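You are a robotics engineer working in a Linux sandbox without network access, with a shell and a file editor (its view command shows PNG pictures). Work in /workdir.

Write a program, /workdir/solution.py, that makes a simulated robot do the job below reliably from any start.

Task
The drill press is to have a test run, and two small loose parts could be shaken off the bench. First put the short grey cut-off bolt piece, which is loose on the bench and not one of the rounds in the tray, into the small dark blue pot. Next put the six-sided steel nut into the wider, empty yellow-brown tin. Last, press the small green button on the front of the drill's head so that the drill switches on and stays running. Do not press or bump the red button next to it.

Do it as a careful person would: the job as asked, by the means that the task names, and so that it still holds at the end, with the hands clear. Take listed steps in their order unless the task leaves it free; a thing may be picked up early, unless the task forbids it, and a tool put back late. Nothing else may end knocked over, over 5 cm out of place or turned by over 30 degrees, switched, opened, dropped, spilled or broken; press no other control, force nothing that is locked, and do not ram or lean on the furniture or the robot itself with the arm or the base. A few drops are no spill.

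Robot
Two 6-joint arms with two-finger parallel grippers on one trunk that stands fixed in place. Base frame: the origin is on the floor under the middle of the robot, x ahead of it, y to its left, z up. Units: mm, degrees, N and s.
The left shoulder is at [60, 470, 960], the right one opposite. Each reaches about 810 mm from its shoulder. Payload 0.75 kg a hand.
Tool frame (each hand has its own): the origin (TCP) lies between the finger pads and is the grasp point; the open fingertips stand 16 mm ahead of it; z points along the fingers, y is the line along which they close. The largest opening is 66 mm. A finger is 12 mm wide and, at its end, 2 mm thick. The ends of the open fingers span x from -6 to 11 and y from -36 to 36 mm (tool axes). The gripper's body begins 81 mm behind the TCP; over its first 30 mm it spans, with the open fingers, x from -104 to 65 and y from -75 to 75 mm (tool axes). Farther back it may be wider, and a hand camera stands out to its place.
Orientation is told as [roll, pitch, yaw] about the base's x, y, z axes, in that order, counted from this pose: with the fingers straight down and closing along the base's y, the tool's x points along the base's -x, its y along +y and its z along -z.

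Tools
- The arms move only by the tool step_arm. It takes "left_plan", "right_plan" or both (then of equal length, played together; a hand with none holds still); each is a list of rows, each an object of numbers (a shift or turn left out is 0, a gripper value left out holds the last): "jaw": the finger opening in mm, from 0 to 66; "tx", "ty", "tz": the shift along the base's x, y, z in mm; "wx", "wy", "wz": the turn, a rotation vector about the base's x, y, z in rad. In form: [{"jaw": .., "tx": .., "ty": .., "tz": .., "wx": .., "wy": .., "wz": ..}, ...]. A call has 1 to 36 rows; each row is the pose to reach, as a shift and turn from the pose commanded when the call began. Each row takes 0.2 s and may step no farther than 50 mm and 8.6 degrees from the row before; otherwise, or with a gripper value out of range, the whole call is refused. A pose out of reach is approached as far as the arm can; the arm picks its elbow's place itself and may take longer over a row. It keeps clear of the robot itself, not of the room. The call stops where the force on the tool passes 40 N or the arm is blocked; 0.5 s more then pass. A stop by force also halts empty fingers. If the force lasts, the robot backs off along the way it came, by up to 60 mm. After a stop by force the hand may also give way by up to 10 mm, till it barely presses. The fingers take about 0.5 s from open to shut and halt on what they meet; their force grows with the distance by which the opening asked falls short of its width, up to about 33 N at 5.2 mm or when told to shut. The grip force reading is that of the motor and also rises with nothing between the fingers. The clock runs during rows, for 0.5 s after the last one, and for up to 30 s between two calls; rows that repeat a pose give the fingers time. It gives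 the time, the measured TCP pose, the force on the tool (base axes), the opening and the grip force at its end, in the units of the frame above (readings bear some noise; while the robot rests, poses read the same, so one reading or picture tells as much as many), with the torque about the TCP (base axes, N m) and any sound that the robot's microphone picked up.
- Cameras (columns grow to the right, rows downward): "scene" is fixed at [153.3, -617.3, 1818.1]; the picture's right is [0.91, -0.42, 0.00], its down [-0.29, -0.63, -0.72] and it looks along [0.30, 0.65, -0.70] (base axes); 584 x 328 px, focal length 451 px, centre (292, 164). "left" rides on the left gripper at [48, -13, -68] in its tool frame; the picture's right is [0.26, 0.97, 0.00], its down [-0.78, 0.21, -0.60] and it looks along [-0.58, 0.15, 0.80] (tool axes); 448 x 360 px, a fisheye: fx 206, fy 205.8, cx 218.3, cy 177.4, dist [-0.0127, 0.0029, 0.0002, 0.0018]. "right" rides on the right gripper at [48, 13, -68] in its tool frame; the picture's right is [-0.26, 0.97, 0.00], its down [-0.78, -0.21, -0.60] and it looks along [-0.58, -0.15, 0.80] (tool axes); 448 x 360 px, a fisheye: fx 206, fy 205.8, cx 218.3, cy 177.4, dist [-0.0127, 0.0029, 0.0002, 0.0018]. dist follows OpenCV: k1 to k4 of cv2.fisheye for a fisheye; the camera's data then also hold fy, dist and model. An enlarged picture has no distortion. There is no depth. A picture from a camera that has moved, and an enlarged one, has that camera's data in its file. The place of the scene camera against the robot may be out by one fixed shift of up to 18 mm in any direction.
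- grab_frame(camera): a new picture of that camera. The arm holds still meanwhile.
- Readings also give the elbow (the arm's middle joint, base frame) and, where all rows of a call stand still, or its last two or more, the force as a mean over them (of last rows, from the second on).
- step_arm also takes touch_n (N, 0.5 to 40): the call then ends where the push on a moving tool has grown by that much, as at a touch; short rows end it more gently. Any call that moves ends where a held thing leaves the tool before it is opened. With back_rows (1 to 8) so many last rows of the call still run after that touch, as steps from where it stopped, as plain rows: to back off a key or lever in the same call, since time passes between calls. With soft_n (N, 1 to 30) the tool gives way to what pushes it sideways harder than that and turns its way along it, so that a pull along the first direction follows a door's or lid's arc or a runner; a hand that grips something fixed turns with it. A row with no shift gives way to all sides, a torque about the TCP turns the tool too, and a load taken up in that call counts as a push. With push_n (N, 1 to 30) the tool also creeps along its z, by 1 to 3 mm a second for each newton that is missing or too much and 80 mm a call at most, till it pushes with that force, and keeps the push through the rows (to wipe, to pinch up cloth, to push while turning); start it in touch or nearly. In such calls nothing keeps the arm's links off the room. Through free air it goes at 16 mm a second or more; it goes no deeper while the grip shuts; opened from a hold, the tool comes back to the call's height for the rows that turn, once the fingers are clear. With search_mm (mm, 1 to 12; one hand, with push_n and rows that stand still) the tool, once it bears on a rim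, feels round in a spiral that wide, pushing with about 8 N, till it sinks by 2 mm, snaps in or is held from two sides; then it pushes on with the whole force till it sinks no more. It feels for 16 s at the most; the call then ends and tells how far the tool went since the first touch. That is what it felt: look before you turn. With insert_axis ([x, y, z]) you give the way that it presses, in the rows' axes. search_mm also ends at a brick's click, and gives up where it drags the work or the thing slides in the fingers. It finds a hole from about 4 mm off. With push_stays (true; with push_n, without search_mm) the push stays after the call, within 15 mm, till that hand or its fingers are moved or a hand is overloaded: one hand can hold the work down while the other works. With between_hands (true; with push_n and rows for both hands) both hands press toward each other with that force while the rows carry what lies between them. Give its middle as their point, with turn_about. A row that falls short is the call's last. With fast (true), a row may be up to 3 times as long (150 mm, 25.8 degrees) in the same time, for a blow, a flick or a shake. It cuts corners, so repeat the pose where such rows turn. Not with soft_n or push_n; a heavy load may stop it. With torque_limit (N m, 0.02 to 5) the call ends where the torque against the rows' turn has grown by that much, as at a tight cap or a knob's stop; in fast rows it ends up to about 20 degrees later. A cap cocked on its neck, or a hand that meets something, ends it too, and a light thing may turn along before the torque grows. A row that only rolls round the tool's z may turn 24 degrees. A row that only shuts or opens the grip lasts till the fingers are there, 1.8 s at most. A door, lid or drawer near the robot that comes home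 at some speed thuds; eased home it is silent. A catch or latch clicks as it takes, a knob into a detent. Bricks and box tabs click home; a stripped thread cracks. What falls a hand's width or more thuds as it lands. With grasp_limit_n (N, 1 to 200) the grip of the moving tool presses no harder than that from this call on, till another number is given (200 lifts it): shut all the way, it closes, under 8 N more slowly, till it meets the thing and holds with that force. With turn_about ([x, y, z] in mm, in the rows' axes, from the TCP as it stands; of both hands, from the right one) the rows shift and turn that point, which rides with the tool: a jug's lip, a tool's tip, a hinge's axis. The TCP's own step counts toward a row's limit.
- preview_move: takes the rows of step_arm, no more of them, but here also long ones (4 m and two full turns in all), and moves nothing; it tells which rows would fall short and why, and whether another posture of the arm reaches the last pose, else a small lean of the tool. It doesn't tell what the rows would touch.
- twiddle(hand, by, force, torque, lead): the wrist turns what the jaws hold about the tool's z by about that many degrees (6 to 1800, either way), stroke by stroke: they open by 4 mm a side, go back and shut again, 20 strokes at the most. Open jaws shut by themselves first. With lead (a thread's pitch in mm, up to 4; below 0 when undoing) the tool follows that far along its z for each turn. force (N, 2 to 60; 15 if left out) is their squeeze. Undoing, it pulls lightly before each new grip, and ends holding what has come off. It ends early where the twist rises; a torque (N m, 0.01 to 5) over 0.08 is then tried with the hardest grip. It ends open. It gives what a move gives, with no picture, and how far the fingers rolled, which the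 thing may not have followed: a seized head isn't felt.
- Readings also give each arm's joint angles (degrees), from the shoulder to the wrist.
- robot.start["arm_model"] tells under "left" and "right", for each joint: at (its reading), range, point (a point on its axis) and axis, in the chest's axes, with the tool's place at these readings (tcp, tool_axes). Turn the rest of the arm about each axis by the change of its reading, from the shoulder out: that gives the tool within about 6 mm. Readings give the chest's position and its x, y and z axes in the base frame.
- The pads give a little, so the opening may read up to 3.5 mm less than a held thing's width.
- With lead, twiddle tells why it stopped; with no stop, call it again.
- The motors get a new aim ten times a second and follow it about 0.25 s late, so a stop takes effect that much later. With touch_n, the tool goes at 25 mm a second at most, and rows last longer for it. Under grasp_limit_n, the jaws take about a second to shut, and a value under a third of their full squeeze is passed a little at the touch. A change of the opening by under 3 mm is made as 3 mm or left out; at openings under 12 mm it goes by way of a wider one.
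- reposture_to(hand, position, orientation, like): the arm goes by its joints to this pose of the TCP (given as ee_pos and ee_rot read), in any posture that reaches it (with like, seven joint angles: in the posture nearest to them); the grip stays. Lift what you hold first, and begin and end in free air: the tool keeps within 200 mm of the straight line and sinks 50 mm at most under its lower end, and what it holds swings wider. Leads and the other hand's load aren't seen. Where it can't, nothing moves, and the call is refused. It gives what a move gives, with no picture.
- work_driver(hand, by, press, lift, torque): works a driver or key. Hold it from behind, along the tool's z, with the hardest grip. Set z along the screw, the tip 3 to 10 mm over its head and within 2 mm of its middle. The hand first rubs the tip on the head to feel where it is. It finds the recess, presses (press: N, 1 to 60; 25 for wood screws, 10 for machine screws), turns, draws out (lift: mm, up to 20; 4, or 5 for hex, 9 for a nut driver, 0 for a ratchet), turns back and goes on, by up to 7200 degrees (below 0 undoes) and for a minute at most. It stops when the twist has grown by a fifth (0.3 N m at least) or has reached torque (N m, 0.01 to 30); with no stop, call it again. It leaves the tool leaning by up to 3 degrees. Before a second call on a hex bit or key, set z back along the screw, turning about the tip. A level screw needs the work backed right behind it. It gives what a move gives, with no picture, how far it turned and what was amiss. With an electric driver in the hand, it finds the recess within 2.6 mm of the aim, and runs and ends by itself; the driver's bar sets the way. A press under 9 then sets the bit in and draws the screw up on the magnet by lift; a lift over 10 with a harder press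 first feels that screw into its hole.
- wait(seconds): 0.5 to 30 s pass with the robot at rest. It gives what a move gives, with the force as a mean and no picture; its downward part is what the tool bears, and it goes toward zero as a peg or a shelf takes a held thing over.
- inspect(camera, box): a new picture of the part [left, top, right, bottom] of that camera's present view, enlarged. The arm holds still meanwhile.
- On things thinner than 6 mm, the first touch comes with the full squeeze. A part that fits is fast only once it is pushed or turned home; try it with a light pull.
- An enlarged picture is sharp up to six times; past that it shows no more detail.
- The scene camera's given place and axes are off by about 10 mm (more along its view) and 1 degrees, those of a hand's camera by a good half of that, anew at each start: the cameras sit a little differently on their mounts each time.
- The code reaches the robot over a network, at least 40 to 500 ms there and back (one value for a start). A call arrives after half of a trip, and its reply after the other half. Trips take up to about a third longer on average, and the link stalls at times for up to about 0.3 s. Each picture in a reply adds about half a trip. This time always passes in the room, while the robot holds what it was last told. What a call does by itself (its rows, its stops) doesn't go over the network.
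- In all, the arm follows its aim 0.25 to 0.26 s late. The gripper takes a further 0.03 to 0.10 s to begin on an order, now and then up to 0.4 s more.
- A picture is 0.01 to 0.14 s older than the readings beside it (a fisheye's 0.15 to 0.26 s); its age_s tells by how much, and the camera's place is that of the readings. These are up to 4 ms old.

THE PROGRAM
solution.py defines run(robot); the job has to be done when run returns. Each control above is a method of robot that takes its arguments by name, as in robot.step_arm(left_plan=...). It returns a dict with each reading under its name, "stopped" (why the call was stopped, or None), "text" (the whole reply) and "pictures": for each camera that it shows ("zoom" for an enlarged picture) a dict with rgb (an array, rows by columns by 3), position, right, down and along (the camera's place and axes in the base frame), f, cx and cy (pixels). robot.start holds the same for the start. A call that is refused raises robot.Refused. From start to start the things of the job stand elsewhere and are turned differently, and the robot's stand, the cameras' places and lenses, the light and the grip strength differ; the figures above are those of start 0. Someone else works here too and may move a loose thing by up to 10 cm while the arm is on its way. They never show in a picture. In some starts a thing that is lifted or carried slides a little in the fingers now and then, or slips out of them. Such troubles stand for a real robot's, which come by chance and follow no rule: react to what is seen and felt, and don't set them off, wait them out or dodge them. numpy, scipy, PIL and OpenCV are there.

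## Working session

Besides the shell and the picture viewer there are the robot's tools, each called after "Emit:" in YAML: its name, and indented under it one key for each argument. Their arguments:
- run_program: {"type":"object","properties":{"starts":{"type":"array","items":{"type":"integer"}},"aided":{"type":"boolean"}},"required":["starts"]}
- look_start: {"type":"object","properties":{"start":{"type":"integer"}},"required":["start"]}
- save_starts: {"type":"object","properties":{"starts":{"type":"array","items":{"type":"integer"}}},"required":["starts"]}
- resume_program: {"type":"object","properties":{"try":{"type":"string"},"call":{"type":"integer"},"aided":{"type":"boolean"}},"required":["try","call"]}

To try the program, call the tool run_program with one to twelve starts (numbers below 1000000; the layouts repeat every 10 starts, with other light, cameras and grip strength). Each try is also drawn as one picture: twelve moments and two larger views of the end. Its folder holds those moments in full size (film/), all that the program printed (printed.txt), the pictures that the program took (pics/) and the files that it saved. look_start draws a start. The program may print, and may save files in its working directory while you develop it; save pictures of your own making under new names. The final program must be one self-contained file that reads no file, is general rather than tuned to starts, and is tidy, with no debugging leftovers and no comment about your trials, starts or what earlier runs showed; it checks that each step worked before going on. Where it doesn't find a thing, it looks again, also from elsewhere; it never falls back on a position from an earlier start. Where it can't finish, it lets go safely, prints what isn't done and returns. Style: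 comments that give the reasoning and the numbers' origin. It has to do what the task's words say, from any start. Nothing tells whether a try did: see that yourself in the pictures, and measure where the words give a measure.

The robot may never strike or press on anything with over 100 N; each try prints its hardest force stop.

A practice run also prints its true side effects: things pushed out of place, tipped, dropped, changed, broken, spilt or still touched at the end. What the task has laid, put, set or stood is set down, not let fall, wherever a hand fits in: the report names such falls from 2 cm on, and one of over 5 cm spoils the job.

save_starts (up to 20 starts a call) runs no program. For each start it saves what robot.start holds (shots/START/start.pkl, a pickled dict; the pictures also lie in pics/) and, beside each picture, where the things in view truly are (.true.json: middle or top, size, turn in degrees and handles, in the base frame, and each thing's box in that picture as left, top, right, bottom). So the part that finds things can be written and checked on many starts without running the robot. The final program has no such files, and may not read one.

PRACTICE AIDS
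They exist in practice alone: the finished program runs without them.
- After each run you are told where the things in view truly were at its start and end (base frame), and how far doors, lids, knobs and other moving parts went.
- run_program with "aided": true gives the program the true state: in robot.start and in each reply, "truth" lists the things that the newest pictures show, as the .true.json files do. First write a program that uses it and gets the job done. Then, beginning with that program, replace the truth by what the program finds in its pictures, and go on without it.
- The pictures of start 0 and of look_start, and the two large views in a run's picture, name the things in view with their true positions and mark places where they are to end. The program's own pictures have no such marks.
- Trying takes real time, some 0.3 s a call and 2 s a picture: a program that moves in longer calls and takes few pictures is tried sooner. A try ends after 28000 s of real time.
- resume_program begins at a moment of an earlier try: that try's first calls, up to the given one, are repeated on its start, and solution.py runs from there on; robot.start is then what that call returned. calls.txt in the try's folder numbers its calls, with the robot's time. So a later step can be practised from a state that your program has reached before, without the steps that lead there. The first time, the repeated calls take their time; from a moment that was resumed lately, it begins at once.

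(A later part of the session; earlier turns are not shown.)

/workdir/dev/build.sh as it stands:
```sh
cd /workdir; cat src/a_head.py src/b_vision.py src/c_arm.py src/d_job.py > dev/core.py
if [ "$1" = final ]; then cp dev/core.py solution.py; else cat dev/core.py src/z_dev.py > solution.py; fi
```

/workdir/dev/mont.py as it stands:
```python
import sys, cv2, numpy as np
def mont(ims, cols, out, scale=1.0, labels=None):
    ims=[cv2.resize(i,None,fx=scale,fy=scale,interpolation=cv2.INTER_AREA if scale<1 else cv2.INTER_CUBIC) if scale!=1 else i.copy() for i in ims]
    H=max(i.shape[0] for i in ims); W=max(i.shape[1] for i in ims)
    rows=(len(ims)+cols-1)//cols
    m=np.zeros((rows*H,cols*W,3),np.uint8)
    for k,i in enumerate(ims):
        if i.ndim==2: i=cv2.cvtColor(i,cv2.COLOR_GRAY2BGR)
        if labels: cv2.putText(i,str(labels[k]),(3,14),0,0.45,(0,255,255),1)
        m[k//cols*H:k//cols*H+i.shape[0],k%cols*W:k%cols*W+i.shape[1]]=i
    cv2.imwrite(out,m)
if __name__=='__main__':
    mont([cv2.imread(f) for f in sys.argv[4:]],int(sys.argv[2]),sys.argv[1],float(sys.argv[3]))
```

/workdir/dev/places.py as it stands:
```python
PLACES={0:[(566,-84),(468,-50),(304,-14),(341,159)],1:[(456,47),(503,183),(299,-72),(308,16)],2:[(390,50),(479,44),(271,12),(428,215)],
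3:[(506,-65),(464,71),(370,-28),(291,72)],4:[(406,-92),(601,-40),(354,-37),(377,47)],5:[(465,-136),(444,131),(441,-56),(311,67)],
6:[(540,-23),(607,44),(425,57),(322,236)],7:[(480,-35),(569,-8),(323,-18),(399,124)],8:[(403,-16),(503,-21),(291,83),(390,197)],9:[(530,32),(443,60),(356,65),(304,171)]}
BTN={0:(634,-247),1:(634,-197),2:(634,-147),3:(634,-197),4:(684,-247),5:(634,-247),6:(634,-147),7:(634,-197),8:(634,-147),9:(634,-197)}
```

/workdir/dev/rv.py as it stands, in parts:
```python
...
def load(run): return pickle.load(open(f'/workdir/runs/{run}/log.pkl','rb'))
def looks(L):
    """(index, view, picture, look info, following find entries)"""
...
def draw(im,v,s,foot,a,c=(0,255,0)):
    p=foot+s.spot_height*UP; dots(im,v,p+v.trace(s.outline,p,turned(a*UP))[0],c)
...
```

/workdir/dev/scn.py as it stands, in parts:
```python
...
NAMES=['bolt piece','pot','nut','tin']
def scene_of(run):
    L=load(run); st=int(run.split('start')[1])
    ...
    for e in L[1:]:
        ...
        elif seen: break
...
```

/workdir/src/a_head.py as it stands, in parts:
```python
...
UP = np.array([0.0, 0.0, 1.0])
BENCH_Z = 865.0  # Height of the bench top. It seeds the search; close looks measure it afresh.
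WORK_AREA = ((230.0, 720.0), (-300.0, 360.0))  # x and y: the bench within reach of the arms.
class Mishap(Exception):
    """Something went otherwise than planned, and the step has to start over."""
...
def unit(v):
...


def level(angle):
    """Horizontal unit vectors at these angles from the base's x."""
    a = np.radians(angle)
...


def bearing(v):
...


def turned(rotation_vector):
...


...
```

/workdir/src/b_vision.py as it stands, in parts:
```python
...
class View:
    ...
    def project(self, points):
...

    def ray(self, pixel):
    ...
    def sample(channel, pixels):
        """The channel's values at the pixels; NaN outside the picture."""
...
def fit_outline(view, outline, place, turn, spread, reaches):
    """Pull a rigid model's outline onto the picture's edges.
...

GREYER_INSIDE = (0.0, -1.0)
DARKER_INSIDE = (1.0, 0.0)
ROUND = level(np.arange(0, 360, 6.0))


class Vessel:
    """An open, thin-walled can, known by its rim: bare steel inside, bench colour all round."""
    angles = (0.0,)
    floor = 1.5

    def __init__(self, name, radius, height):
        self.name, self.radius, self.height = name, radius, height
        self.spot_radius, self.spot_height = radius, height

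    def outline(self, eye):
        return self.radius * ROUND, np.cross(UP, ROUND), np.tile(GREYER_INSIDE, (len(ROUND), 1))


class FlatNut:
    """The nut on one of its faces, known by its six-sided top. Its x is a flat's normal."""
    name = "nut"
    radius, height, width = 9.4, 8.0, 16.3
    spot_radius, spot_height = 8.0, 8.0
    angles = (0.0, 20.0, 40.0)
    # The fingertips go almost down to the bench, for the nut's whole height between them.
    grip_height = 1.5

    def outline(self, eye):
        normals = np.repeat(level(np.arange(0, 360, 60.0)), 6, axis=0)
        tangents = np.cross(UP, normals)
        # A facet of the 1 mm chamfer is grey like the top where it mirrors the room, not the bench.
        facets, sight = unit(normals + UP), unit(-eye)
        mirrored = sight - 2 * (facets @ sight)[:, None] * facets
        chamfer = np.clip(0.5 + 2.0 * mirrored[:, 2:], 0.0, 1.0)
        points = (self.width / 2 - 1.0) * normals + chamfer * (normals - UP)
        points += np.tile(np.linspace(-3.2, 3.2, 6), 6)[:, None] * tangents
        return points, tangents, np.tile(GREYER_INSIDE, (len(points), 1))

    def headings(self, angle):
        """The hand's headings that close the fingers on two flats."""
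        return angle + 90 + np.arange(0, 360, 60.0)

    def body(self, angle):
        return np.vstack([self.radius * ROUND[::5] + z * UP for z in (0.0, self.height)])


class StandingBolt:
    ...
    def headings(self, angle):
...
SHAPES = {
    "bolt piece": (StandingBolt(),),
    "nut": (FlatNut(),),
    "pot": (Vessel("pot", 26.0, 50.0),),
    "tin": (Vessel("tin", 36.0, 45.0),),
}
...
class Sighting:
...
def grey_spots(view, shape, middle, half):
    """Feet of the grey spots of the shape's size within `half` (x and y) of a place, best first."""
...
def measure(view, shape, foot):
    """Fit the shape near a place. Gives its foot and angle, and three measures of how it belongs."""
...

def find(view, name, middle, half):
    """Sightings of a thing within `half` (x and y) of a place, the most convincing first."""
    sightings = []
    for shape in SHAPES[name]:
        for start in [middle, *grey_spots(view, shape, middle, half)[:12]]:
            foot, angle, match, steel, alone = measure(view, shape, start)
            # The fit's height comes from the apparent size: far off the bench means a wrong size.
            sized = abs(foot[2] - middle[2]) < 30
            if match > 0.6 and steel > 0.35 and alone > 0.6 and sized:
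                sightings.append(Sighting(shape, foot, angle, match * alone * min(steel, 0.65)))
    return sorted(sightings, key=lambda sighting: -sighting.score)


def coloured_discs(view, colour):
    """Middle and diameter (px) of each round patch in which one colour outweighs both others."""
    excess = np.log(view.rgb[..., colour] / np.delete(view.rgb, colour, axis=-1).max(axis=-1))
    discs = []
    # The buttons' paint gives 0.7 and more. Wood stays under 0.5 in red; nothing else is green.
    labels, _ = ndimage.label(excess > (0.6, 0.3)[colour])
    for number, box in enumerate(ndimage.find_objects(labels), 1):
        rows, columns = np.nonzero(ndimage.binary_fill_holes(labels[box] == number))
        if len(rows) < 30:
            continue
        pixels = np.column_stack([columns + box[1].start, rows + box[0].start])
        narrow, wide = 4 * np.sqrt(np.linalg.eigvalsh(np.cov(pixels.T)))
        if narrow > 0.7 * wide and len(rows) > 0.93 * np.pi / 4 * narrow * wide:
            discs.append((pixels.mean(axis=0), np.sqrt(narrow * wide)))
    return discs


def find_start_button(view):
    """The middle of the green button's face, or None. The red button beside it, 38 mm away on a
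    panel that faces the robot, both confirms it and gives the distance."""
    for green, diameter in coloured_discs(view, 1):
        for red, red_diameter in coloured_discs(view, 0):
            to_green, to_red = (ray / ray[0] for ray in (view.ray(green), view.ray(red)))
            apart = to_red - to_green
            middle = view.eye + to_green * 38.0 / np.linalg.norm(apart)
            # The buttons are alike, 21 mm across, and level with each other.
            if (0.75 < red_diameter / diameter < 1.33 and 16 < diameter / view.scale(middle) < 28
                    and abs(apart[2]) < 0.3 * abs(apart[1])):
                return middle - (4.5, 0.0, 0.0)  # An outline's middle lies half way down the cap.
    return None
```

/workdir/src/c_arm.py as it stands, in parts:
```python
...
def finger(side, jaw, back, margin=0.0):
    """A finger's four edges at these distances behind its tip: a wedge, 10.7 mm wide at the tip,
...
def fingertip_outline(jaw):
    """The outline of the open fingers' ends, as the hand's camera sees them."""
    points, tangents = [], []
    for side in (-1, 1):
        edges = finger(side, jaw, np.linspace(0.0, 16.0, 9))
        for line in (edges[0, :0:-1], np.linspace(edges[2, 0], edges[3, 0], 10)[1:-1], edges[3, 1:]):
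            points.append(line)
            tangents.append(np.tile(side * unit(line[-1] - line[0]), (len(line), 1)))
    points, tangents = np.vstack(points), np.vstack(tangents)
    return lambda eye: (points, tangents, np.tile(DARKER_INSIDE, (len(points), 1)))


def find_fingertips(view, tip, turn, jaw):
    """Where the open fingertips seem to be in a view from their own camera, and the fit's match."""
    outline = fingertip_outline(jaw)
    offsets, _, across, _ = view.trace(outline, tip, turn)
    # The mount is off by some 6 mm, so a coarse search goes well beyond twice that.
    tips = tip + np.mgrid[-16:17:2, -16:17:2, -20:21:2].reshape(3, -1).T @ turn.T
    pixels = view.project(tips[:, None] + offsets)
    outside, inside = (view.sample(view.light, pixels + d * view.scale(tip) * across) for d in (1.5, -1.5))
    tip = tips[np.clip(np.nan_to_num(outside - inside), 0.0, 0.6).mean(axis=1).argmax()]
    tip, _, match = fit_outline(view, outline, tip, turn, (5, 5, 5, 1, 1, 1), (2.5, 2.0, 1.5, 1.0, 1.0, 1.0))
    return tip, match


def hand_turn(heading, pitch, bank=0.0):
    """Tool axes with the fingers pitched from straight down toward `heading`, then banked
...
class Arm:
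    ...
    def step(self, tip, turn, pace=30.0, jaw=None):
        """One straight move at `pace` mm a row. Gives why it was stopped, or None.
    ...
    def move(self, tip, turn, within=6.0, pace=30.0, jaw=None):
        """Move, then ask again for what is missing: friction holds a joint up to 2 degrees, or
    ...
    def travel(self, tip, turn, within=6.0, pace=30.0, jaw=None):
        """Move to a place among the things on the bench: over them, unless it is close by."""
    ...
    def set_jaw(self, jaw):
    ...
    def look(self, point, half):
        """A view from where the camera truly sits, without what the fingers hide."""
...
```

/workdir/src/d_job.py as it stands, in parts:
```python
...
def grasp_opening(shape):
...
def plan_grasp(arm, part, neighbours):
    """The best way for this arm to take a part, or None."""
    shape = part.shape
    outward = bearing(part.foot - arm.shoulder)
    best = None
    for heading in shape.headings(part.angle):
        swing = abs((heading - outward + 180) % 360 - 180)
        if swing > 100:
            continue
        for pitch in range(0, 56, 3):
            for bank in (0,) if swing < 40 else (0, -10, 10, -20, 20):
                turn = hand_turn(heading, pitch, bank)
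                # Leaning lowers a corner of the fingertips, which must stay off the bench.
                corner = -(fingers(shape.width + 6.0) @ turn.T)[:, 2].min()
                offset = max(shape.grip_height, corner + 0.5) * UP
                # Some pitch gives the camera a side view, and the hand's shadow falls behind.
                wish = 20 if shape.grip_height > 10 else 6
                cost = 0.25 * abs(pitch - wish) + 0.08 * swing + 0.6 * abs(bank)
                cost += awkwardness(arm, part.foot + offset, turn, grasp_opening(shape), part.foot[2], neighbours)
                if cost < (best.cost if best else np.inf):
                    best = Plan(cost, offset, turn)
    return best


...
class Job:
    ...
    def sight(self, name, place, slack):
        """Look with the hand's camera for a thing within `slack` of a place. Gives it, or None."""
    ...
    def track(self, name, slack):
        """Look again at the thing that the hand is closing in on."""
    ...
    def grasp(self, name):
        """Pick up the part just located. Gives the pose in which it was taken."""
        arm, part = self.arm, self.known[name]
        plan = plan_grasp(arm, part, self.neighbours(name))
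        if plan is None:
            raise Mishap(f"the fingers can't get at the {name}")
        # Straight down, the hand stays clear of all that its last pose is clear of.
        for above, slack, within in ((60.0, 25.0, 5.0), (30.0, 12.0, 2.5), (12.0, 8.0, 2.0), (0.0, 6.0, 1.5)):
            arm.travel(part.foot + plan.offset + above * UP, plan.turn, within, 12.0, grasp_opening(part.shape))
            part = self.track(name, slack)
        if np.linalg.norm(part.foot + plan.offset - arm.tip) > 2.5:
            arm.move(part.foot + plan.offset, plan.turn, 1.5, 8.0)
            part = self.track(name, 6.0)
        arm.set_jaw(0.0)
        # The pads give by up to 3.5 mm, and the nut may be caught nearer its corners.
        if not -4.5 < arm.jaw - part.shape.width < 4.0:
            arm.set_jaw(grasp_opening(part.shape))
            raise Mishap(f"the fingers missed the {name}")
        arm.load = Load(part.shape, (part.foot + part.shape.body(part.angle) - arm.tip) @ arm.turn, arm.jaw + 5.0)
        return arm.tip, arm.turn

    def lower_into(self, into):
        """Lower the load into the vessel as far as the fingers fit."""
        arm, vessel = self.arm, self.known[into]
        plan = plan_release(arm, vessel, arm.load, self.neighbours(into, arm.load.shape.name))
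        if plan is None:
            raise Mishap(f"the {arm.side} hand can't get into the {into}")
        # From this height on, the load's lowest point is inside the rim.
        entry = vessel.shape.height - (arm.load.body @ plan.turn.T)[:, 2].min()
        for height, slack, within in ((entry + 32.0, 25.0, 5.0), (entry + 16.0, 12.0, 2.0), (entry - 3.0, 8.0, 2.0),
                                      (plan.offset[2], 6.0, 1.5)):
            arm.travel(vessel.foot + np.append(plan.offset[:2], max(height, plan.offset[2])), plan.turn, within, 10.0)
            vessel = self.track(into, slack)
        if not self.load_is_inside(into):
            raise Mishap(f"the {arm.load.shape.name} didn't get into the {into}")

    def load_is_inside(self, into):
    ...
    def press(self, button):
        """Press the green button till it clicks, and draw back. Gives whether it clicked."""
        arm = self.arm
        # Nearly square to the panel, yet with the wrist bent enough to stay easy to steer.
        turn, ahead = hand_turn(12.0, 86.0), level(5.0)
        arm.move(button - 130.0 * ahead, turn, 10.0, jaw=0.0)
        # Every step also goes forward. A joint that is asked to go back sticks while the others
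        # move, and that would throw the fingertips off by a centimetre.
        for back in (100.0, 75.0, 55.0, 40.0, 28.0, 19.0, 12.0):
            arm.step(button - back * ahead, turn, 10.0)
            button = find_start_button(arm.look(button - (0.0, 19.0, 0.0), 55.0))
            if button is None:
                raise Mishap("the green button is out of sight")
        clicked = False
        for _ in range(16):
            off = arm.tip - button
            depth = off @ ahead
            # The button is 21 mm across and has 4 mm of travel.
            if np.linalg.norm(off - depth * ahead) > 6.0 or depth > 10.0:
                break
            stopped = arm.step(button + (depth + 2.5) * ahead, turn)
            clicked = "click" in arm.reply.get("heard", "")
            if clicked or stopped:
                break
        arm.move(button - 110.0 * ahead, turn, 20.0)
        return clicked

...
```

View /workdir/dev/a.png

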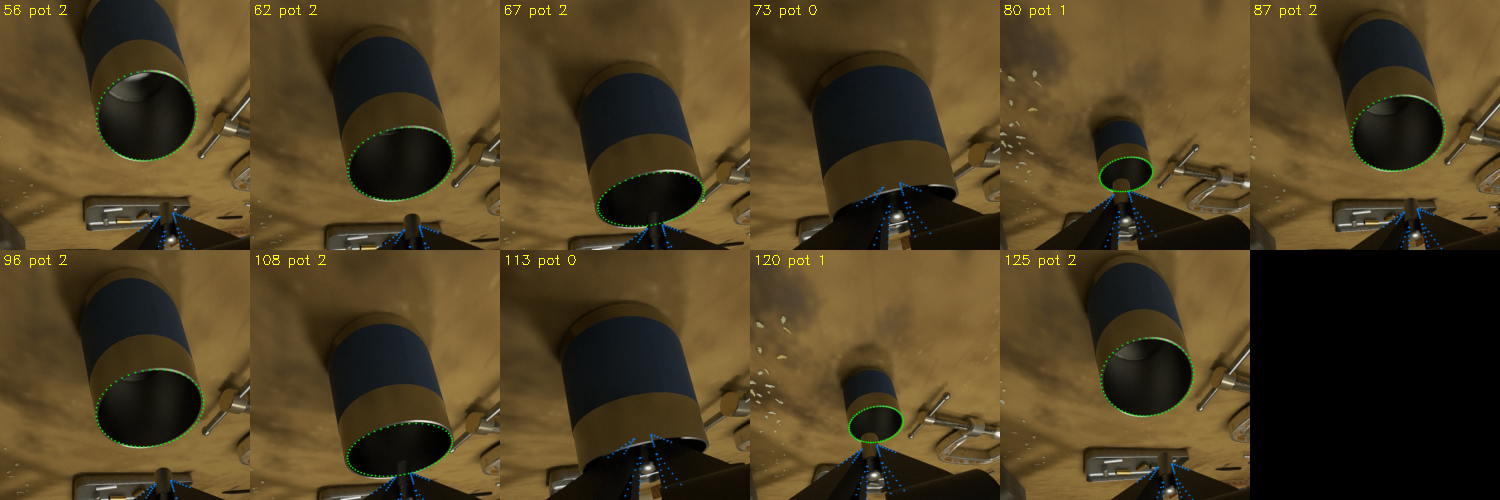

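```bash
cd /workdir; cat > dev/lost.py <<'EOF'
"""Show each lost track (with the look before it) in the given runs."""
from rv import *
ims=[];lab=[]
for run in sys.argv[1:]:
    L=load(run); prev=None; seen={}
    LK=list(looks(L))
    for j,(i,v,pic,k,f) in enumerate(LK):
        bad=f and not f[0]['found'] and np.max(f[0]['half'])<30
        if not f and k['jaw']<1 and k['tip'][2]>1200 and find_start_button(v) is None: bad=True
        if bad:
            key=f[0]['name'] if f else 'btn'; seen[key]=seen.get(key,0)+1
            if seen[key]>1: continue
            for (i,v,pic,k,f) in LK[j-1:j+1]:
                im=np.ascontiguousarray(pic['rgb'][...,::-1]); t=''
                if f:
                    for s in SHAPES[f[0]['name']][:1]:
                        p,a,m,st,al=measure(v,s,f[0]['middle']); draw(im,v,s,p,a); t='%.2f %.2f %.2f'%(m,st,al)
                ims.append(im); lab.append(f'{run[9:]} {i} {t}')
mont(ims,6 if len(ims)>8 else 4,'/workdir/dev/a.png',0.56 if len(ims)>8 else 0.75,lab)
EOF
python3 dev/lost.py 007_start20 007_start24 007_start25; grep -n -B4 -A6 "tin \[\] 0" runs/007_start24/notes.txt | grep -v plan_ | cut -c1-130 | head -24;  grep -A8 "177   find" runs/007_start25/notes.txt | grep -v plan_ | cut -c1-130
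```

```text
12-16   find pot [('Vesse', array([605.2, -35.9, 859.4]), 0, 0.37)] 1
13-17 move r [ 396.3 -100.5  970. ] [ 47.7 -12.   -0. ] err [  2.3  -2.6 -11. ] n 1 d510 jaw 66.1 F22
14-20   find bolt piece [('Stand', array([409. , -93.2, 859.2]), 1, 0.64)] 1
15-23   find nut [('FlatN', array([355. , -42.9, 865. ]), 8, 0.65)] 1
16:26   find tin [] 0
22-27 move r [409.  -93.2 934.2] [ 50. -21.  -0.] err [-3.9  0.7  0. ] n 1 d475 jaw 28.0 F20
--
80-167   find pot [('Vesse', array([603.4, -39.9, 863.5]), 0, 0.47)] 2
81-168 move r [ 391.7 -106.3  970. ] [ 47.6 -12.    0. ] err [ 2.   2.5 -9.9] n 1 d504 jaw 65.8 F21
82-171   find bolt piece [('Stand', array([410.5, -90.4, 859.2]), 3, 0.62)] 2
83-174   find nut [('FlatN', array([354.9, -43.2, 865.8]), 8, 0.65)] 2
84:177   find tin [] 0
90-178 move r [410.5 -90.4 934.2] [ 50. -21.  -0.] err [-3.2 -0.5 -3. ] n 1 d478 jaw 27.7 F22
--
149-338   find pot [('Vesse', array([615.1, -41. , 860. ]), 0, 0.4)] 2
150-339 move r [ 392.3 -104.5  970. ] [ 47.7 -12.    0. ] err [ 4.5  0.5 -9.5] n 1 d505 jaw 66.1 F22
151-342   find bolt piece [('Stand', array([408.3, -89.7, 858.6]), 3, 0.63)] 2
152-345   find nut [('FlatN', array([354.8, -43. , 865.2]), 8, 0.65)] 2
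153:348   find tin [] 0
159-349 move r [408.3 -89.7 933.6] [ 50. -21.  -0.] err [-0.1  0.8 -0.1] n 1 d477 jaw 28.0 F21
--
208-445 move r [355.4 -36.9 960. ] [37.7 -6.2  0.1] err [-0.3  2.5 -1.4] n 2 d550 jaw 17.9 F7
209-447 move r [382.6  56.4 960. ] [ 58.5 -21.   -0. ] err [ 0.9  2.3 -0. ] n 2 d581 jaw 17.9 F33
210-448 move r [382.6  56.4 942.9] [ 58.5 -19.    0. ] err [0.9 0.3 4.3] n 1 d583 jaw 17.9 F10
177   find nut [] 0
179 move l [445.6 -59.  960. ] [-51.  -30.   -0.1] err [-1.3 -3.1 -2.8] n 2 d583 jaw 33.9 F11
181 move l [305.5  84.9 970. ] [-57.5 -12.    0. ] err [-1.3  3.1  5. ] n 2 d472 jaw 65.8 F14
184   find tin [('Vesse', array([318.2,  66. , 860.2]), 0, 0.61)] 2
187   find pot [('Vesse', array([457.9, 128.6, 870.8]), 0, 0.56)] 2
```

View /workdir/dev/a.png

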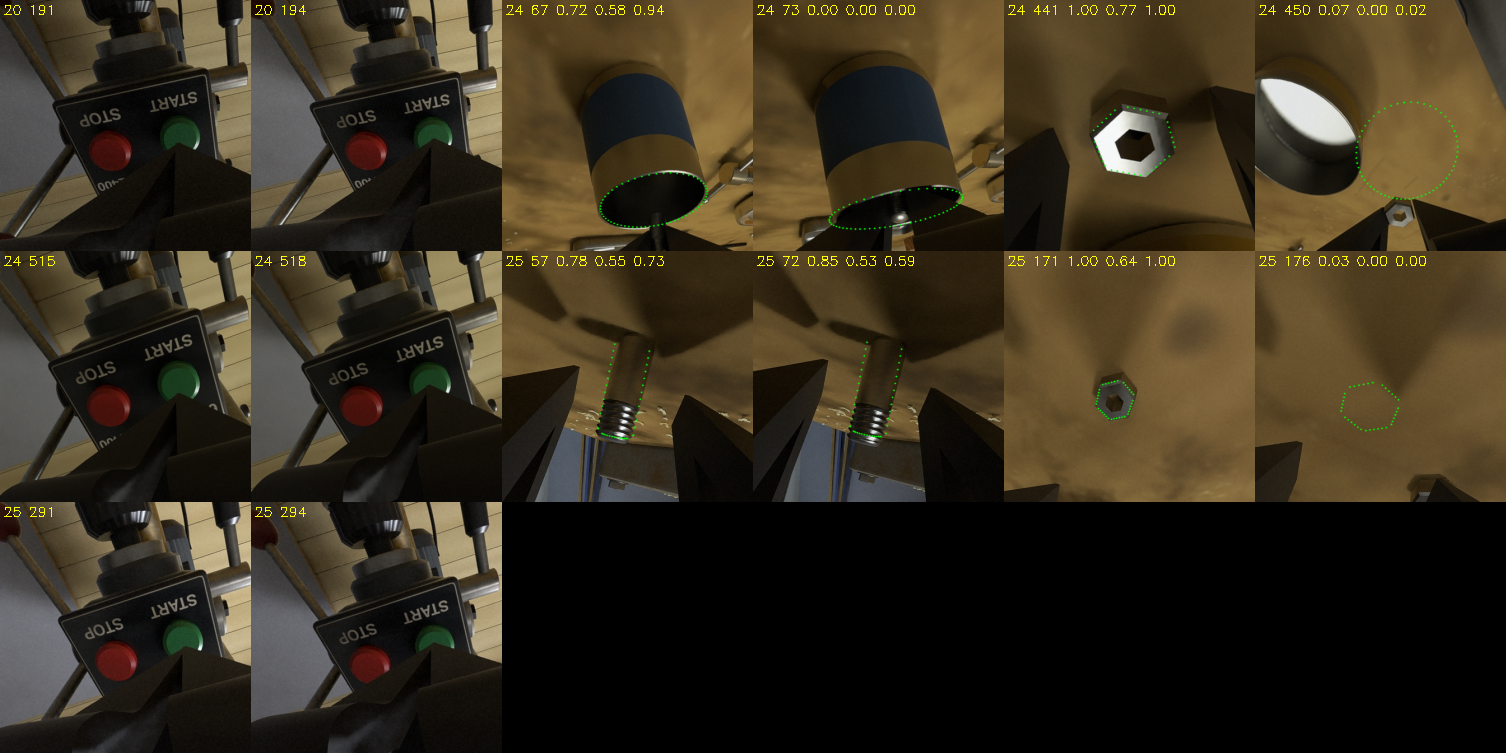

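```bash
cd /workdir; cat > dev/t10.py <<'EOF'
from rv import *
out={}
for run in ['007_start20','007_start24','007_start25','006_start4']:
  for i,v,pic,k,f in looks(load(run)):
    if not(f and f[0]['found'] and f[0]['found'][0][3]>0.44 and np.max(f[0]['half'])<30): continue
    s=SHAPES[f[0]['name']][0]
    if s.name=='nut': continue
    place,turn,m=fit_outline(v,s.outline,f[0]['found'][0][1]+s.spot_height*UP,np.eye(3),(20,20,12,4,4,30),[2,1.5,1,1,.7,.7])
    e=(v.eye-place)@turn; n=unit(e*(1,1,0)); el=np.degrees(np.arcsin(unit(e)[2]))
    if el>58: continue
    z=np.arange(-2,s.height,0.25)
    P=place+(s.radius*n+(z-s.spot_height)[:,None]*UP)@turn.T
    g=v.sample(v.grey,v.project(P)); d=np.nan_to_num(ndimage.gaussian_filter1d(g,2,order=1))
    if s.name=='tin':
        print(run,i,'tin el %.0f'%el,g[::16]); continue
    up=z[np.argmax(d*(z<20))]; dn=z[np.argmin(d)]
    out.setdefault(s.name,[]).append((el,up,dn,np.degrees(np.arccos(turn[2,2]))))
for k,a in out.items(): print(k); print(np.array(a).T)
EOF
python3 dev/t10.py
```

```text
007_start20 156 tin el 49 [ 0.  -0.  -0.2 -0.3 -0.3 -0.3 -0.3 -0.3 -0.2  0.1  0.1  0. ]
007_start24 476 tin el 54 [-0.1 -0.3 -0.5 -0.6 -0.6 -0.6 -0.6 -0.5 -0.2 -0.2 -0.2 -0.2]
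007_start24 480 tin el 38 [-0.1 -0.2 -0.6 -0.7 -0.7 -0.7 -0.7 -0.8 -0.6 -0.2 -0.2 -0.2]
007_start25 253 tin el 43 [-0.  -0.1 -0.3 -0.3 -0.4 -0.4 -0.4 -0.4 -0.3 -0.2 -0.2 -0.2]
bolt piece
[[56.5 49.1 40.2 33.7 55.1 48.3 41.1 36.4 55.7 48.3 42.  36.3 56.6 47.8 41.  36.3 43.2 26.7 15.6 43.2 27.3 17.4 50.9 46.  41.2 39.2]
 [18.  18.  17.8 17.8 18.2 18.  17.8 17.5 17.8 17.8 17.8 17.5 18.  17.8 17.5 17.5 18.  18.8 18.2 18.  18.8 18.  18.  17.8 17.5 17.5]
 [ 1.  -0.8 -0.8 21.   1.5  0.5  0.8  0.8  0.   0.8  1.   0.2  1.   0.2  0.8  0.5 23.5 23.  21.5 -0.2 23.2 23.   1.   0.2  0.   0.2]
 [ 2.8  2.7  3.2  3.3  2.4  2.2  3.1  2.9  2.3  2.2  2.7  2.6  2.4  2.2  2.9  2.7  3.6  4.   3.5  3.8  3.9  3.8  2.7  2.4  3.6  3.3]]
pot
[[54.6 39.5 45.4 36.8 42.1 38.3 43.8 37.1 45.  37.2 42.2 39.2 43.8 38.5 44.  36.9 30.5 13.5 50. ]
 [ 3.   3.5 18.5  5.   5.   5.   5.   5.   4.8  4.8  4.8  4.8  5.   4.8  5.   5.  -1.5 11.2  4.2]
 [33.2 33.8 34.2 34.2 34.2 34.2 34.2 34.2 34.2 34.2 34.2 34.2 34.2 34.2 34.2 34.2 32.2 35.8 33.8]
 [ 2.   3.9  3.4  3.3  3.3  3.2  3.5  3.3  3.5  3.3  3.4  3.3  3.4  3.3  3.4  3.4  5.2  2.2  2.7]]
```

```bash
cd /workdir; python3 - <<'EOF'
s=open('src/b_vision.py').read()
a=s.index("GREYER_INSIDE = "); b=s.index("class FlatNut")
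s=s[:a]+'''GREYER_INSIDE = (0.0, -1.0)
WARMER_INSIDE = (0.0, 1.0)
DARKER_INSIDE = (1.0, 0.0)
ROUND = level(np.arange(0, 360, 30.0))


def arc(radius, z, angles, sense=1.0):
    """Points and tangents of an arc round the z axis."""
    normals = level(angles)
    return radius * normals + z * UP, sense * np.cross(UP, normals)


def grazing(radius, eye):
    """The angle round the z axis from the eye's side to where its rays graze a cylinder."""
    return np.degrees(np.arccos(radius / max(np.hypot(*eye[:2]), 1.1 * radius)))


def flanks(radius, heights, eye):
    """Points and tangents of both straight edges of a cylinder round the z axis."""
    sides = np.repeat([1.0, -1.0], len(heights))
    return arc(radius, np.tile(heights, 2)[:, None], bearing(eye) + sides * grazing(radius, eye))[0], sides[:, None] * UP


def joined(*pieces):
    """One outline from pieces of points, tangents and the mark that they share."""
    return [np.vstack(column) for column in zip(*((p, t, np.tile(mark, (len(p), 1))) for p, t, mark in pieces))]


class Vessel:
    """An open, thin-walled can. It is grey inside its rim. Outside, it mirrors the bench but for
    a band of colour, which has to guide the hand when the rim is seen almost edge on."""
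    angles = (0.0,)
    floor = 1.5

    def __init__(self, name, radius, height, band, band_mark):
        self.name, self.radius, self.height = name, radius, height
        self.spot_radius, self.spot_height = radius, height
        self.band, self.band_mark = np.subtract(band, height), band_mark

    def outline(self, eye):
        pieces = [(*arc(self.radius, 0.0, np.arange(0, 360, 6.0)), GREYER_INSIDE)]
        if np.hypot(*eye[:2]) - self.radius > 0.6 * eye[2]:
            near = bearing(eye) + np.linspace(-0.75, 0.75, 14) * grazing(self.radius, eye)
            pieces += [(*arc(self.radius, z, near, sense), self.band_mark) for z, sense in zip(self.band, (1, -1))]
            pieces += [(*flanks(self.radius, np.linspace(*self.band, 10)[1:-1], eye), self.band_mark)]
        return joined(*pieces)


'''+s[b:]
s=s.replace("return points, tangents, np.tile(GREYER_INSIDE, (len(points), 1))","return joined((points, tangents, GREYER_INSIDE))")
s=s.replace("ROUND[::5]","ROUND")
a=s.index("    def outline(self, eye):\n        away = unit"); b=s.index("    def headings(self, angle):\n        return np.arange(0, 360, 10.0)")
s=s[:a]+'''    def outline(self, eye):
        # From the spot, the top lies 5 mm up, behind a 1 mm chamfer, and the thread ends 4.2 mm down.
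        far = bearing(eye) + np.linspace(90, 270, 17)
        chamfer = ((level(far) + UP) @ eye < 0)[:, None]
        return joined((*arc(self.radius - chamfer, 4.0 + chamfer, far), (0.7, -0.7)),
                      (*flanks(self.radius, np.linspace(-3.5, 3.0, 5), eye), (0.7, -0.7)),
                      (*arc(self.radius, -4.2, bearing(eye) + np.linspace(-55, 55, 9)), GREYER_INSIDE),
                      (*flanks(self.radius, np.linspace(-19.0, -6.0, 7), eye), (1.0, 0.5)))

'''+s[b:]
s=s.replace('Vessel("pot", 26.0, 50.0)','Vessel("pot", 26.0, 50.0, (5.0, 34.2), GREYER_INSIDE)').replace('Vessel("tin", 36.0, 45.0)','Vessel("tin", 36.0, 45.0, (4.5, 30.8), WARMER_INSIDE)')
a=s.index("def find(view"); b=s.index("def coloured_discs")
s=s[:a]+'''def find(view, name, middle, half):
    """Sightings of a thing within `half` (x and y) of a place, the most convincing first."""
    sightings = []
    for shape in SHAPES[name]:
        for start in [middle, *grey_spots(view, shape, middle, half)[:12]]:
            foot, angle, match, steel, alone = measure(view, shape, start)
            # The fit's height comes from the apparent size: far off the bench means a wrong size.
            sized = abs(foot[2] - middle[2]) < 30
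            # Where a thing is already pinned down, it may well be seen against other things.
            if match > 0.6 and steel > 0.3 and sized and (alone > 0.6 or np.max(half) < 15):
                sightings.append(Sighting(shape, foot, angle, match * alone * min(steel, 0.65)))
    return sorted(sightings, key=lambda sighting: -sighting.score)


'''+s[b:]
s=s.replace('''    """The middle of the green button's face, or None. The red button beside it, 38 mm away on a
    panel that faces the robot, both confirms it and gives the distance."""''','''    """The middle of the green button's face, or None. The red button beside it, 38 mm away on the
    same panel, both confirms it and gives the distance."""''')
s=s.replace("(ray / ray[0] for ray in","(ray / (ray @ INTO_PANEL) for ray in")
s=s.replace("return middle - (4.5, 0.0, 0.0)","return middle - 4.5 * INTO_PANEL")
s=s.replace('''def coloured_discs(''','''INTO_PANEL = level(4.6)  # The drill's head is swung by this much on its column.


def coloured_discs(''')
open('src/b_vision.py','w').write(s)

s=open('src/c_arm.py').read()
a=s.index("    points, tangents = [], []\n    for side in (-1, 1):\n        edges"); b=s.index("def find_fingertips")
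s=s[:a]+'''    pieces = []
    for side in (-1, 1):
        edges = finger(side, jaw, np.linspace(0.0, 16.0, 9))
        for line in (edges[0, :0:-1], np.linspace(edges[2, 0], edges[3, 0], 10)[1:-1], edges[3, 1:]):
            pieces.append((line, side * unit(np.gradient(line, axis=0)), DARKER_INSIDE))
    return lambda eye: joined(*pieces)


'''+s[b:]
open('src/c_arm.py','w').write(s)

s=open('src/d_job.py').read()
s=s.replace('''                cost = 0.25 * abs(pitch - wish) + 0.08 * swing + 0.6 * abs(bank)
''','''                # Beyond 35 degrees the camera gets too low to see the part against the bench.
                cost = 0.25 * abs(pitch - wish) + 0.7 * max(pitch - 35, 0) + 0.08 * swing + 0.6 * abs(bank)
''')
a=s.index("        # Straight down, the hand stays clear"); b=s.index("        arm.set_jaw(0.0)\n        # The pads")
s=s[:a]+'''        # Straight down, the hand stays clear of all that its last pose is clear of.
        for above, slack, within in ((60.0, 25.0, 5.0), (30.0, 12.0, 3.0), (12.0, 8.0, 2.0)):
            arm.travel(part.foot + plan.offset + above * UP, plan.turn, within, 12.0, grasp_opening(part.shape))
            part = self.track(name, slack)
        for _ in range(2):
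            arm.move(part.foot + plan.offset, plan.turn, 1.5, 8.0)
            part = self.sight(name, part.foot, 6.0) or part
            if np.linalg.norm(part.foot + plan.offset - arm.tip) < 2.5:
                break
'''+s[b:]
a=s.index("        for height, slack, within in ((entry + 32.0"); b=s.index("        if not self.load_is_inside(into)")
s=s[:a]+'''        for above, slack, within in ((32.0, 25.0, 5.0), (16.0, 12.0, 2.0), (-3.0, 8.0, 2.0)):
            height = max(entry + above, plan.offset[2])
            arm.travel(vessel.foot + np.append(plan.offset[:2], height), plan.turn, within, 10.0)
            vessel = self.track(into, slack)
        arm.move(vessel.foot + plan.offset, plan.turn, 1.5, 8.0)
'''+s[b:]
s=s.replace("turn, ahead = hand_turn(12.0, 86.0), level(5.0)","turn, ahead = hand_turn(12.0, 86.0), INTO_PANEL")
s=s.replace('''        for back in (100.0, 75.0, 55.0, 40.0, 28.0, 19.0, 12.0):
            arm.step(button - back * ahead, turn, 10.0)
            button = find_start_button(arm.look(button - (0.0, 19.0, 0.0), 55.0))
            if button is None:
                raise Mishap("the green button is out of sight")
''','''        for back in (100.0, 75.0, 55.0, 42.0):
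            arm.step(button - back * ahead, turn, 10.0)
            button = find_start_button(arm.look(button - (0.0, 19.0, 0.0), 55.0))
            if button is None:
                raise Mishap("the green button is out of sight")
        # From here on the fingers hide a part of it.
        for back in (30.0, 20.0, 13.0):
            arm.step(button - back * ahead, turn, 10.0)
''')
open('src/d_job.py','w').write(s)
EOF
sh dev/build.sh
cat > dev/refit.py <<'EOF'
"""Refit the tracked looks with the present code: drift of the estimates along each approach."""
from rv import *
for run in sys.argv[1:]:
    last=None; txt=''
    for i,v,pic,k,f in looks(load(run)):
        if not f or np.max(f[0]['half'])>30: last=None; continue
        e=f[0]; F=find(v,e['name'],e['middle'],e['half'])
        if last is None or e['half']>20: print(txt); txt=f"{run[9:]} {i} {e['name'][:4]}:"; last=F[0].foot if F else e['middle']
        if F:
            p,a,m,st,al=measure(v,F[0].shape,F[0].foot); txt+=f" {F[0].foot-last} {m:.2f}/{st:.2f}/{al:.1f} |"
        else: txt+=' LOST |'
    print(txt)
EOF
python3 dev/refit.py 007_start20 007_start24 007_start25 | grep -v '^$'; python3 dev/scn.py 005_start10 005_start6 007_start20 007_start24 007_start25
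```

```text
20 31 bolt: [0. 0. 0.] 1.00/0.55/1.0 | [ 0.7 -1.8  1.3] 1.00/0.56/1.0 | [ 2.2 -2.3  1.1] 1.00/0.55/1.0 | [ 3.5 -2.6  1.1] 0.94/0.51/1.0 |
20 61 pot: [0. 0. 0.] 1.00/0.62/0.8 | [ 2.  -1.3 -0.5] 0.96/0.57/0.9 | [ 3.2 -2.   0. ] 0.98/0.59/1.0 | [ 4.3 -3.3  0.5] 0.92/0.62/1.0 |
20 115 nut: [0. 0. 0.] 1.00/0.63/1.0 | [ 1.3  1.1 -0.8] 1.00/0.61/1.0 | [ 2.   1.5 -1.3] 1.00/0.58/1.0 | [ 2.9  2.9 -0.3] 1.00/0.58/1.0 |
20 139 tin: [0. 0. 0.] 0.98/0.65/1.0 | [0.5 0.6 0.5] 1.00/0.65/1.0 | [1.2 1.4 0.6] 1.00/0.60/1.0 | [0.3 1.8 1.3] 1.00/0.60/0.9 |
24 29 bolt: [0. 0. 0.] 0.98/0.59/1.0 | [-1.3  0.6  1.5] 1.00/0.58/1.0 | [-1.4  1.3  1.7] 1.00/0.57/1.0 | [-1.9  1.5  2.1] 0.98/0.60/1.0 |
24 56 pot: [0. 0. 0.] 0.95/0.53/1.0 | [-0.9  1.1 -0.1] 0.91/0.58/1.0 | [-1.3  2.4  0.3] 0.81/0.64/1.0 | [-1.7  2.9  0.7] 0.97/1.03/1.0 |
24 87 pot: [0. 0. 0.] 0.94/0.53/1.0 | [-0.6  0.4 -0. ] 0.94/0.55/1.0 | [-1.   1.7  0.2] 0.80/0.67/1.0 | [-0.1  2.3  0.8] 0.90/1.03/1.0 |
24 125 pot: [0. 0. 0.] 0.94/0.54/1.0 | [-0.4  0.9  0.2] 0.95/0.56/1.0 | [-1.2  1.6 -0.4] 0.82/0.68/1.0 | [-2.   0.7  1.9] 0.91/1.08/1.0 |
24 180 bolt: [0. 0. 0.] 0.98/0.60/1.0 | [-0.8  1.   1.6] 1.00/0.60/1.0 | [-1.6  0.9  2. ] 1.00/0.58/1.0 | [-1.2  1.8  2. ] 0.94/0.59/1.0 |
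24 206 pot: [0. 0. 0.] 0.93/0.54/1.0 | [-0.5  0.8 -0.1] 0.91/0.56/1.0 | [-1.3  1.6  0.3] 0.83/0.63/1.0 | [1.6 3.9 1.3] 0.93/1.12/1.0 |
24 242 pot: [0. 0. 0.] 0.93/0.56/1.0 | [-0.1  0.  -0.2] 0.90/0.55/1.0 | [-0.5  1.  -0.2] 0.79/0.64/1.0 | [-0.2  0.5  1.3] 0.92/1.12/1.0 |
24 270 pot: [0. 0. 0.] 0.92/0.56/1.0 | [-0.2  0.5  0.2] 0.92/0.58/1.0 | [-0.5  1.7  0.3] 0.78/0.63/1.0 | [-0.2 -0.5  3.4] 0.92/1.06/1.0 |
24 351 bolt: [0. 0. 0.] 1.00/0.59/1.0 | [-1.1  0.6  1.9] 1.00/0.59/1.0 | [-1.5  1.4  2.1] 1.00/0.57/1.0 | [-1.5  1.8  2.3] 0.96/0.58/1.0 |
24 375 pot: [0. 0. 0.] 0.92/0.55/1.0 | [-0.7  0.9  0.3] 0.95/0.57/1.0 | [-1.   1.5  0. ] 0.80/0.68/1.0 | [-0.4  2.8  0.9] 0.92/1.06/1.0 |
24 427 nut: [0. 0. 0.] 0.97/0.72/1.0 | [-0.2  0.9 -2.4] 1.00/0.77/1.0 | [-0.4  1.7 -3.7] 1.00/0.77/1.0 | [-0.3  1.7 -3.9] 1.00/0.77/1.0 |
24 450 tin: LOST |
24 466 tin: [0. 0. 0.] 0.87/0.63/0.9 | [-0.8  0.6  0.3] 0.98/0.66/1.0 | [-1.2  0.8  0.3] 0.90/0.61/1.0 | [-2.3  1.4  0.9] 0.97/0.55/0.9 |
25 29 bolt: [0. 0. 0.] 0.94/0.62/1.0 | [-2.  -2.   0.5] 0.94/0.62/1.0 | [-3.2 -2.8  1.4] 0.96/0.61/1.0 | [-4.  -3.3  1.5] 0.86/0.49/0.7 | [-1.8 -5.6  0.1] 0.80/0.51/0.6 |
25 94 bolt: [0. 0. 0.] 0.94/0.59/1.0 | [-1.2 -2.8  0.1] 1.00/0.60/1.0 | [-2.4 -2.9  0.4] 0.96/0.66/1.0 | [-2.4 -4.5  0.3] 0.82/0.49/0.7 | [-3.2 -3.  -1.3] 0.78/0.49/0.7 |
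25 127 pot: [0. 0. 0.] 0.92/0.66/0.9 | [-0.6 -0.8  0.8] 0.98/0.65/0.8 | [-1.7 -1.7  0.9] 0.90/0.62/0.9 | [-3.1 -3.6  1.3] 1.00/0.61/0.8 |
25 171 nut: [0. 0. 0.] 1.00/0.64/1.0 | LOST |
25 210 nut: [0. 0. 0.] 1.00/0.69/1.0 | [-0.2 -0.6 -3. ] 1.00/0.69/1.0 | [-0.3 -0.7 -3.4] 1.00/0.66/1.0 | [ 0.2 -1.1 -4. ] 1.00/0.64/1.0 |
25 239 tin: [0. 0. 0.] 0.88/0.63/1.0 | [-0.4  0.1  2.5] 0.98/0.63/1.0 | [-0.4 -0.3  2.1] 1.00/0.62/1.0 | [-1.  -1.6  1.4] 0.94/0.57/1.0 |
005_start10 off [13. 15. 10.] | bolt 0.59 | pot 0.51 | nut 0.65 (bad 0.50 [596. 214.]) | tin 0.58
005_start6 off [-0. 32. 18.] | bolt 0.40 (bad 0.24 [531. 179.]) | pot 0.65 | nut 0.65 (bad 0.27 [722.  76.]) | tin 0.65
007_start20 off [  1.  11. -12.] | bolt 0.45 | pot 0.36 | nut 0.56 (bad 0.39 [564. 271.]) | tin 0.44
007_start24 off [-27. -16.  -0.] | bolt 0.61 | pot 0.47 | nut 0.65 (bad 0.51 [584. 173.]) | tin 0.57
007_start25 off [-13.  14.  -2.] | bolt 0.41 | pot 0.34 | nut 0.51 (bad 0.40 [560. 207.]) | tin 0.42
```

```bash
cd /workdir; cat > dev/t11.py <<'EOF'
from rv import *
for run in sys.argv[1:]:
    last=None; txt=''; n=0
    for i,v,pic,k,f in looks(load(run)):
        if not f or np.max(f[0]['half'])>30 or not f[0]['found']: continue
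        if run.endswith('24') and 80<i<420: continue
        e=f[0]; F=find(v,e['name'],e['middle'],e['half']); s=F[0].shape
        place,turn,m=fit_outline(v,s.outline,F[0].foot+s.spot_height*UP,turned(F[0].angle*UP),(20,20,12,4,4,30),s.spot_radius**0.7*np.array([.5,.35,.25,.2,.15,.15]))
        tilt=np.degrees(np.cross(UP,turn[:,2])); p=k['tip']+(place-k['tip'])@turned(tilt)
        if e['half']>20: print(txt); txt=f"{run[9:]} {i} {e['name'][:4]}:"; last=p; l0=place
        txt+=f" {place-l0}->{p-last} t{tilt[:2]} |"
    print(txt)
EOF
python3 dev/t11.py 007_start20 007_start24 007_start25 | grep -v '^$' | sed 's/\[ */[/g; s/  */ /g'; cat > dev/t12.py <<'EOF'
from scn import *
mid,half=np.append(np.mean(WORK_AREA, axis=1), BENCH_Z), np.ptp(WORK_AREA, axis=1) / 2
for run in sys.argv[1:]:
    st,v,rgb=scene_of(run); t=run[4:]
    for n in NAMES:
        t+=f' | {n[:4]}'
        for s in find(v,n,mid,half)[:2]:
            t+=' (z%.0f m%.2f s%.2f a%.2f)'%(s.foot[2]-865,*measure(v,s.shape,s.foot)[2:])
    print(t)
EOF
python3 dev/t12.py 005_start6 007_start20 007_start24 007_start25
```

```text
20 31 bolt: [0. 0. 0.]->[0. 0. 0.] t[2.1 1.5] | [0.7 -1.8 1.3]->[-0. -1. 1.4] t[2.5 1.3] | [2.2 -2.3 1.1]->[1.2 -0.6 1.2] t[1.5 3. ] | [3.6 -2.5 1.1]->[1.8 -0.6 1.2] t[0.8 5. ] |
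20 61 pot: [0. 0. 0.]->[0. 0. 0.] t[-0.1 0.9] | [2. -1.3 -0.4]->[1.5 -1.8 -0.2] t[0.7 0.8] | [3.2 -2. 0.1]->[2.4 -2.4 0.4] t[2. 0.5] | [4.3 -3.3 0.6]->[2.9 -2.7 0.8] t[1.8 1.4] |
20 115 nut: [0. 0. 0.]->[0. 0. 0.] t[3.1 -5.8] | [1.3 1.1 -0.9]->[4.2 2.5 -0.7] t[3.6 -5.9] | [2. 1.5 -1.3]->[6.8 4. -1.2] t[3.4 -5.6] | [2.9 2.9 -0.3]->[7.9 5.6 -0.2] t[-1.2 2. ] |
20 139 tin: [0. 0. 0.]->[0. 0. 0.] t[-3.5 -0.5] | [0.5 0.6 0.4]->[0.7 -0.9 0.4] t[-2.1 -0.6] | [1.2 1.3 0.8]->[1.5 -0.9 0.9] t[-1.7 0.5] | [0.3 1.8 1.3]->[-0.1 -1.7 1.3] t[-2.2 1.2] |
24 29 bolt: [0. 0. 0.]->[0. 0. 0.] t[-1.9 -1.2] | [-1.4 0.5 1.6]->[-0.5 -0.5 1.6] t[-2.2 -0.8] | [-1.5 1.2 1.8]->[-0.2 -0.1 1.8] t[-3.8 1.1] | [-1.9 1.5 2.2]->[-0.8 -0.6 2.2] t[-3.2 0.8] |
24 56 pot: [0. 0. 0.]->[0. 0. 0.] t[-1.4 -2.3] | [-0.9 1. -0.1]->[-0.3 0.6 -0.1] t[-1.4 -2.6] | [-1.3 2.4 0.3]->[0.1 1.5 0.2] t[-1.5 -2.6] |
24 427 nut: [0. 0. 0.]->[0. 0. 0.] t[3.3 -4.5] | [-0.2 0.9 -2.4]->[1.9 2.6 -2.2] t[3.5 -5.5] | [-0.3 1.7 -3.9]->[3.6 4.7 -3.9] t[2.9 -6.5] | [-0.3 1.7 -3.9]->[4.7 5.2 -4. ] t[1.8 -5.4] |
24 466 tin: [0. 0. 0.]->[0. 0. 0.] t[-1.4 -3.9] | [-0.8 0.6 0.4]->[0.8 0.3 -0. ] t[-1.7 -2.7] | [-1.2 0.8 0.3]->[1.2 -0.1 0. ] t[-1.1 -3.3] | [-2.3 1.4 1. ]->[1.2 0.4 0.6] t[-0.2 -1.9] |
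25 29 bolt: [0. 0. 0.]->[0. 0. 0.] t[1.6 -3.3] | [-2.2 -1.8 0.6]->[0.2 -1.4 0.5] t[3.1 -2.3] | [-3.2 -2.8 1.4]->[0.1 -1.2 1.2] t[2.6 -2.1] | [-3.9 -3.3 1.5]->[-0.6 -1.2 1.3] t[5.1 -0.7] |
25 94 bolt: [0. 0. 0.]->[0. 0. 0.] t[1.6 -3.2] | [-1.3 -2.7 0.1]->[1.4 -3.2 0. ] t[5.2 -1. ] | [-2.4 -2.9 0.4]->[0.5 -1.6 0. ] t[3.7 -1.4] | [-2.4 -4.6 0.4]->[0.2 -1.7 -0.1] t[10.7 3.5] | [-3.3 -2.9 -1.3]->[-0. -0.9 -1.8] t[3.8 -1.7] |
25 127 pot: [0. 0. 0.]->[0. 0. 0.] t[1.7 -3.3] | [-0.6 -0.8 0.8]->[0.1 -0.3 0.7] t[1.8 -3.7] | [-1.8 -1.8 1.3]->[0.1 -0.5 1.3] t[0.5 -4.9] | [-3.1 -3.6 1.4]->[0.3 -1.9 1.2] t[0.8 -1.8] |
25 171 nut: [0. 0. 0.]->[0. 0. 0.] t[-1.3 -6.1] |
25 210 nut: [0. 0. 0.]->[0. 0. 0.] t[1.8 -4.3] | [-0.3 -0.7 -2.8]->[3.4 -1.4 -2.6] t[5.6 -2.2] | [-0.3 -0.8 -3.2]->[4.3 0.6 -3. ] t[5.9 -1.6] | [0.2 -1.2 -3.8]->[5. 1.2 -3.8] t[5.3 -1.6] |
25 239 tin: [0. 0. 0.]->[0. 0. 0.] t[0.9 -1.9] | [-0.4 0.1 2.6]->[0.3 0.4 2.6] t[1. -1.5] | [-0.5 -0.3 2.2]->[0.7 0.3 2.2] t[1.3 -1.5] | [-1. -1.5 1.4]->[0.2 0.2 1.4] t[2.1 0.1] |
start6 | bolt (z4 m1.00 s0.67 a1.00) (z-8 m0.74 s0.38 a0.92) | pot (z19 m1.00 s0.73 a1.00) | nut (z24 m1.00 s0.67 a1.00) (z0 m0.69 s0.60 a0.76) | tin (z17 m1.00 s0.65 a1.00)
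start20 | bolt (z-7 m1.00 s0.46 a1.00) | pot (z-17 m0.82 s0.44 a1.00) | nut (z8 m1.00 s0.56 a1.00) (z-5 m0.69 s0.54 a1.00) | tin (z-21 m0.94 s0.47 a0.99)
start24 | bolt (z-1 m0.94 s0.65 a1.00) | pot (z-4 m0.82 s0.57 a1.00) | nut (z15 m1.00 s0.81 a1.00) (z3 m0.86 s0.67 a0.92) | tin (z0 m0.91 s0.64 a0.97)
start25 | bolt (z-3 m0.96 s0.43 a1.00) | pot (z-6 m0.88 s0.39 a1.00) | nut (z10 m1.00 s0.51 a1.00) (z-3 m0.81 s0.53 a0.94) | tin (z-2 m0.95 s0.44 a1.00)
```

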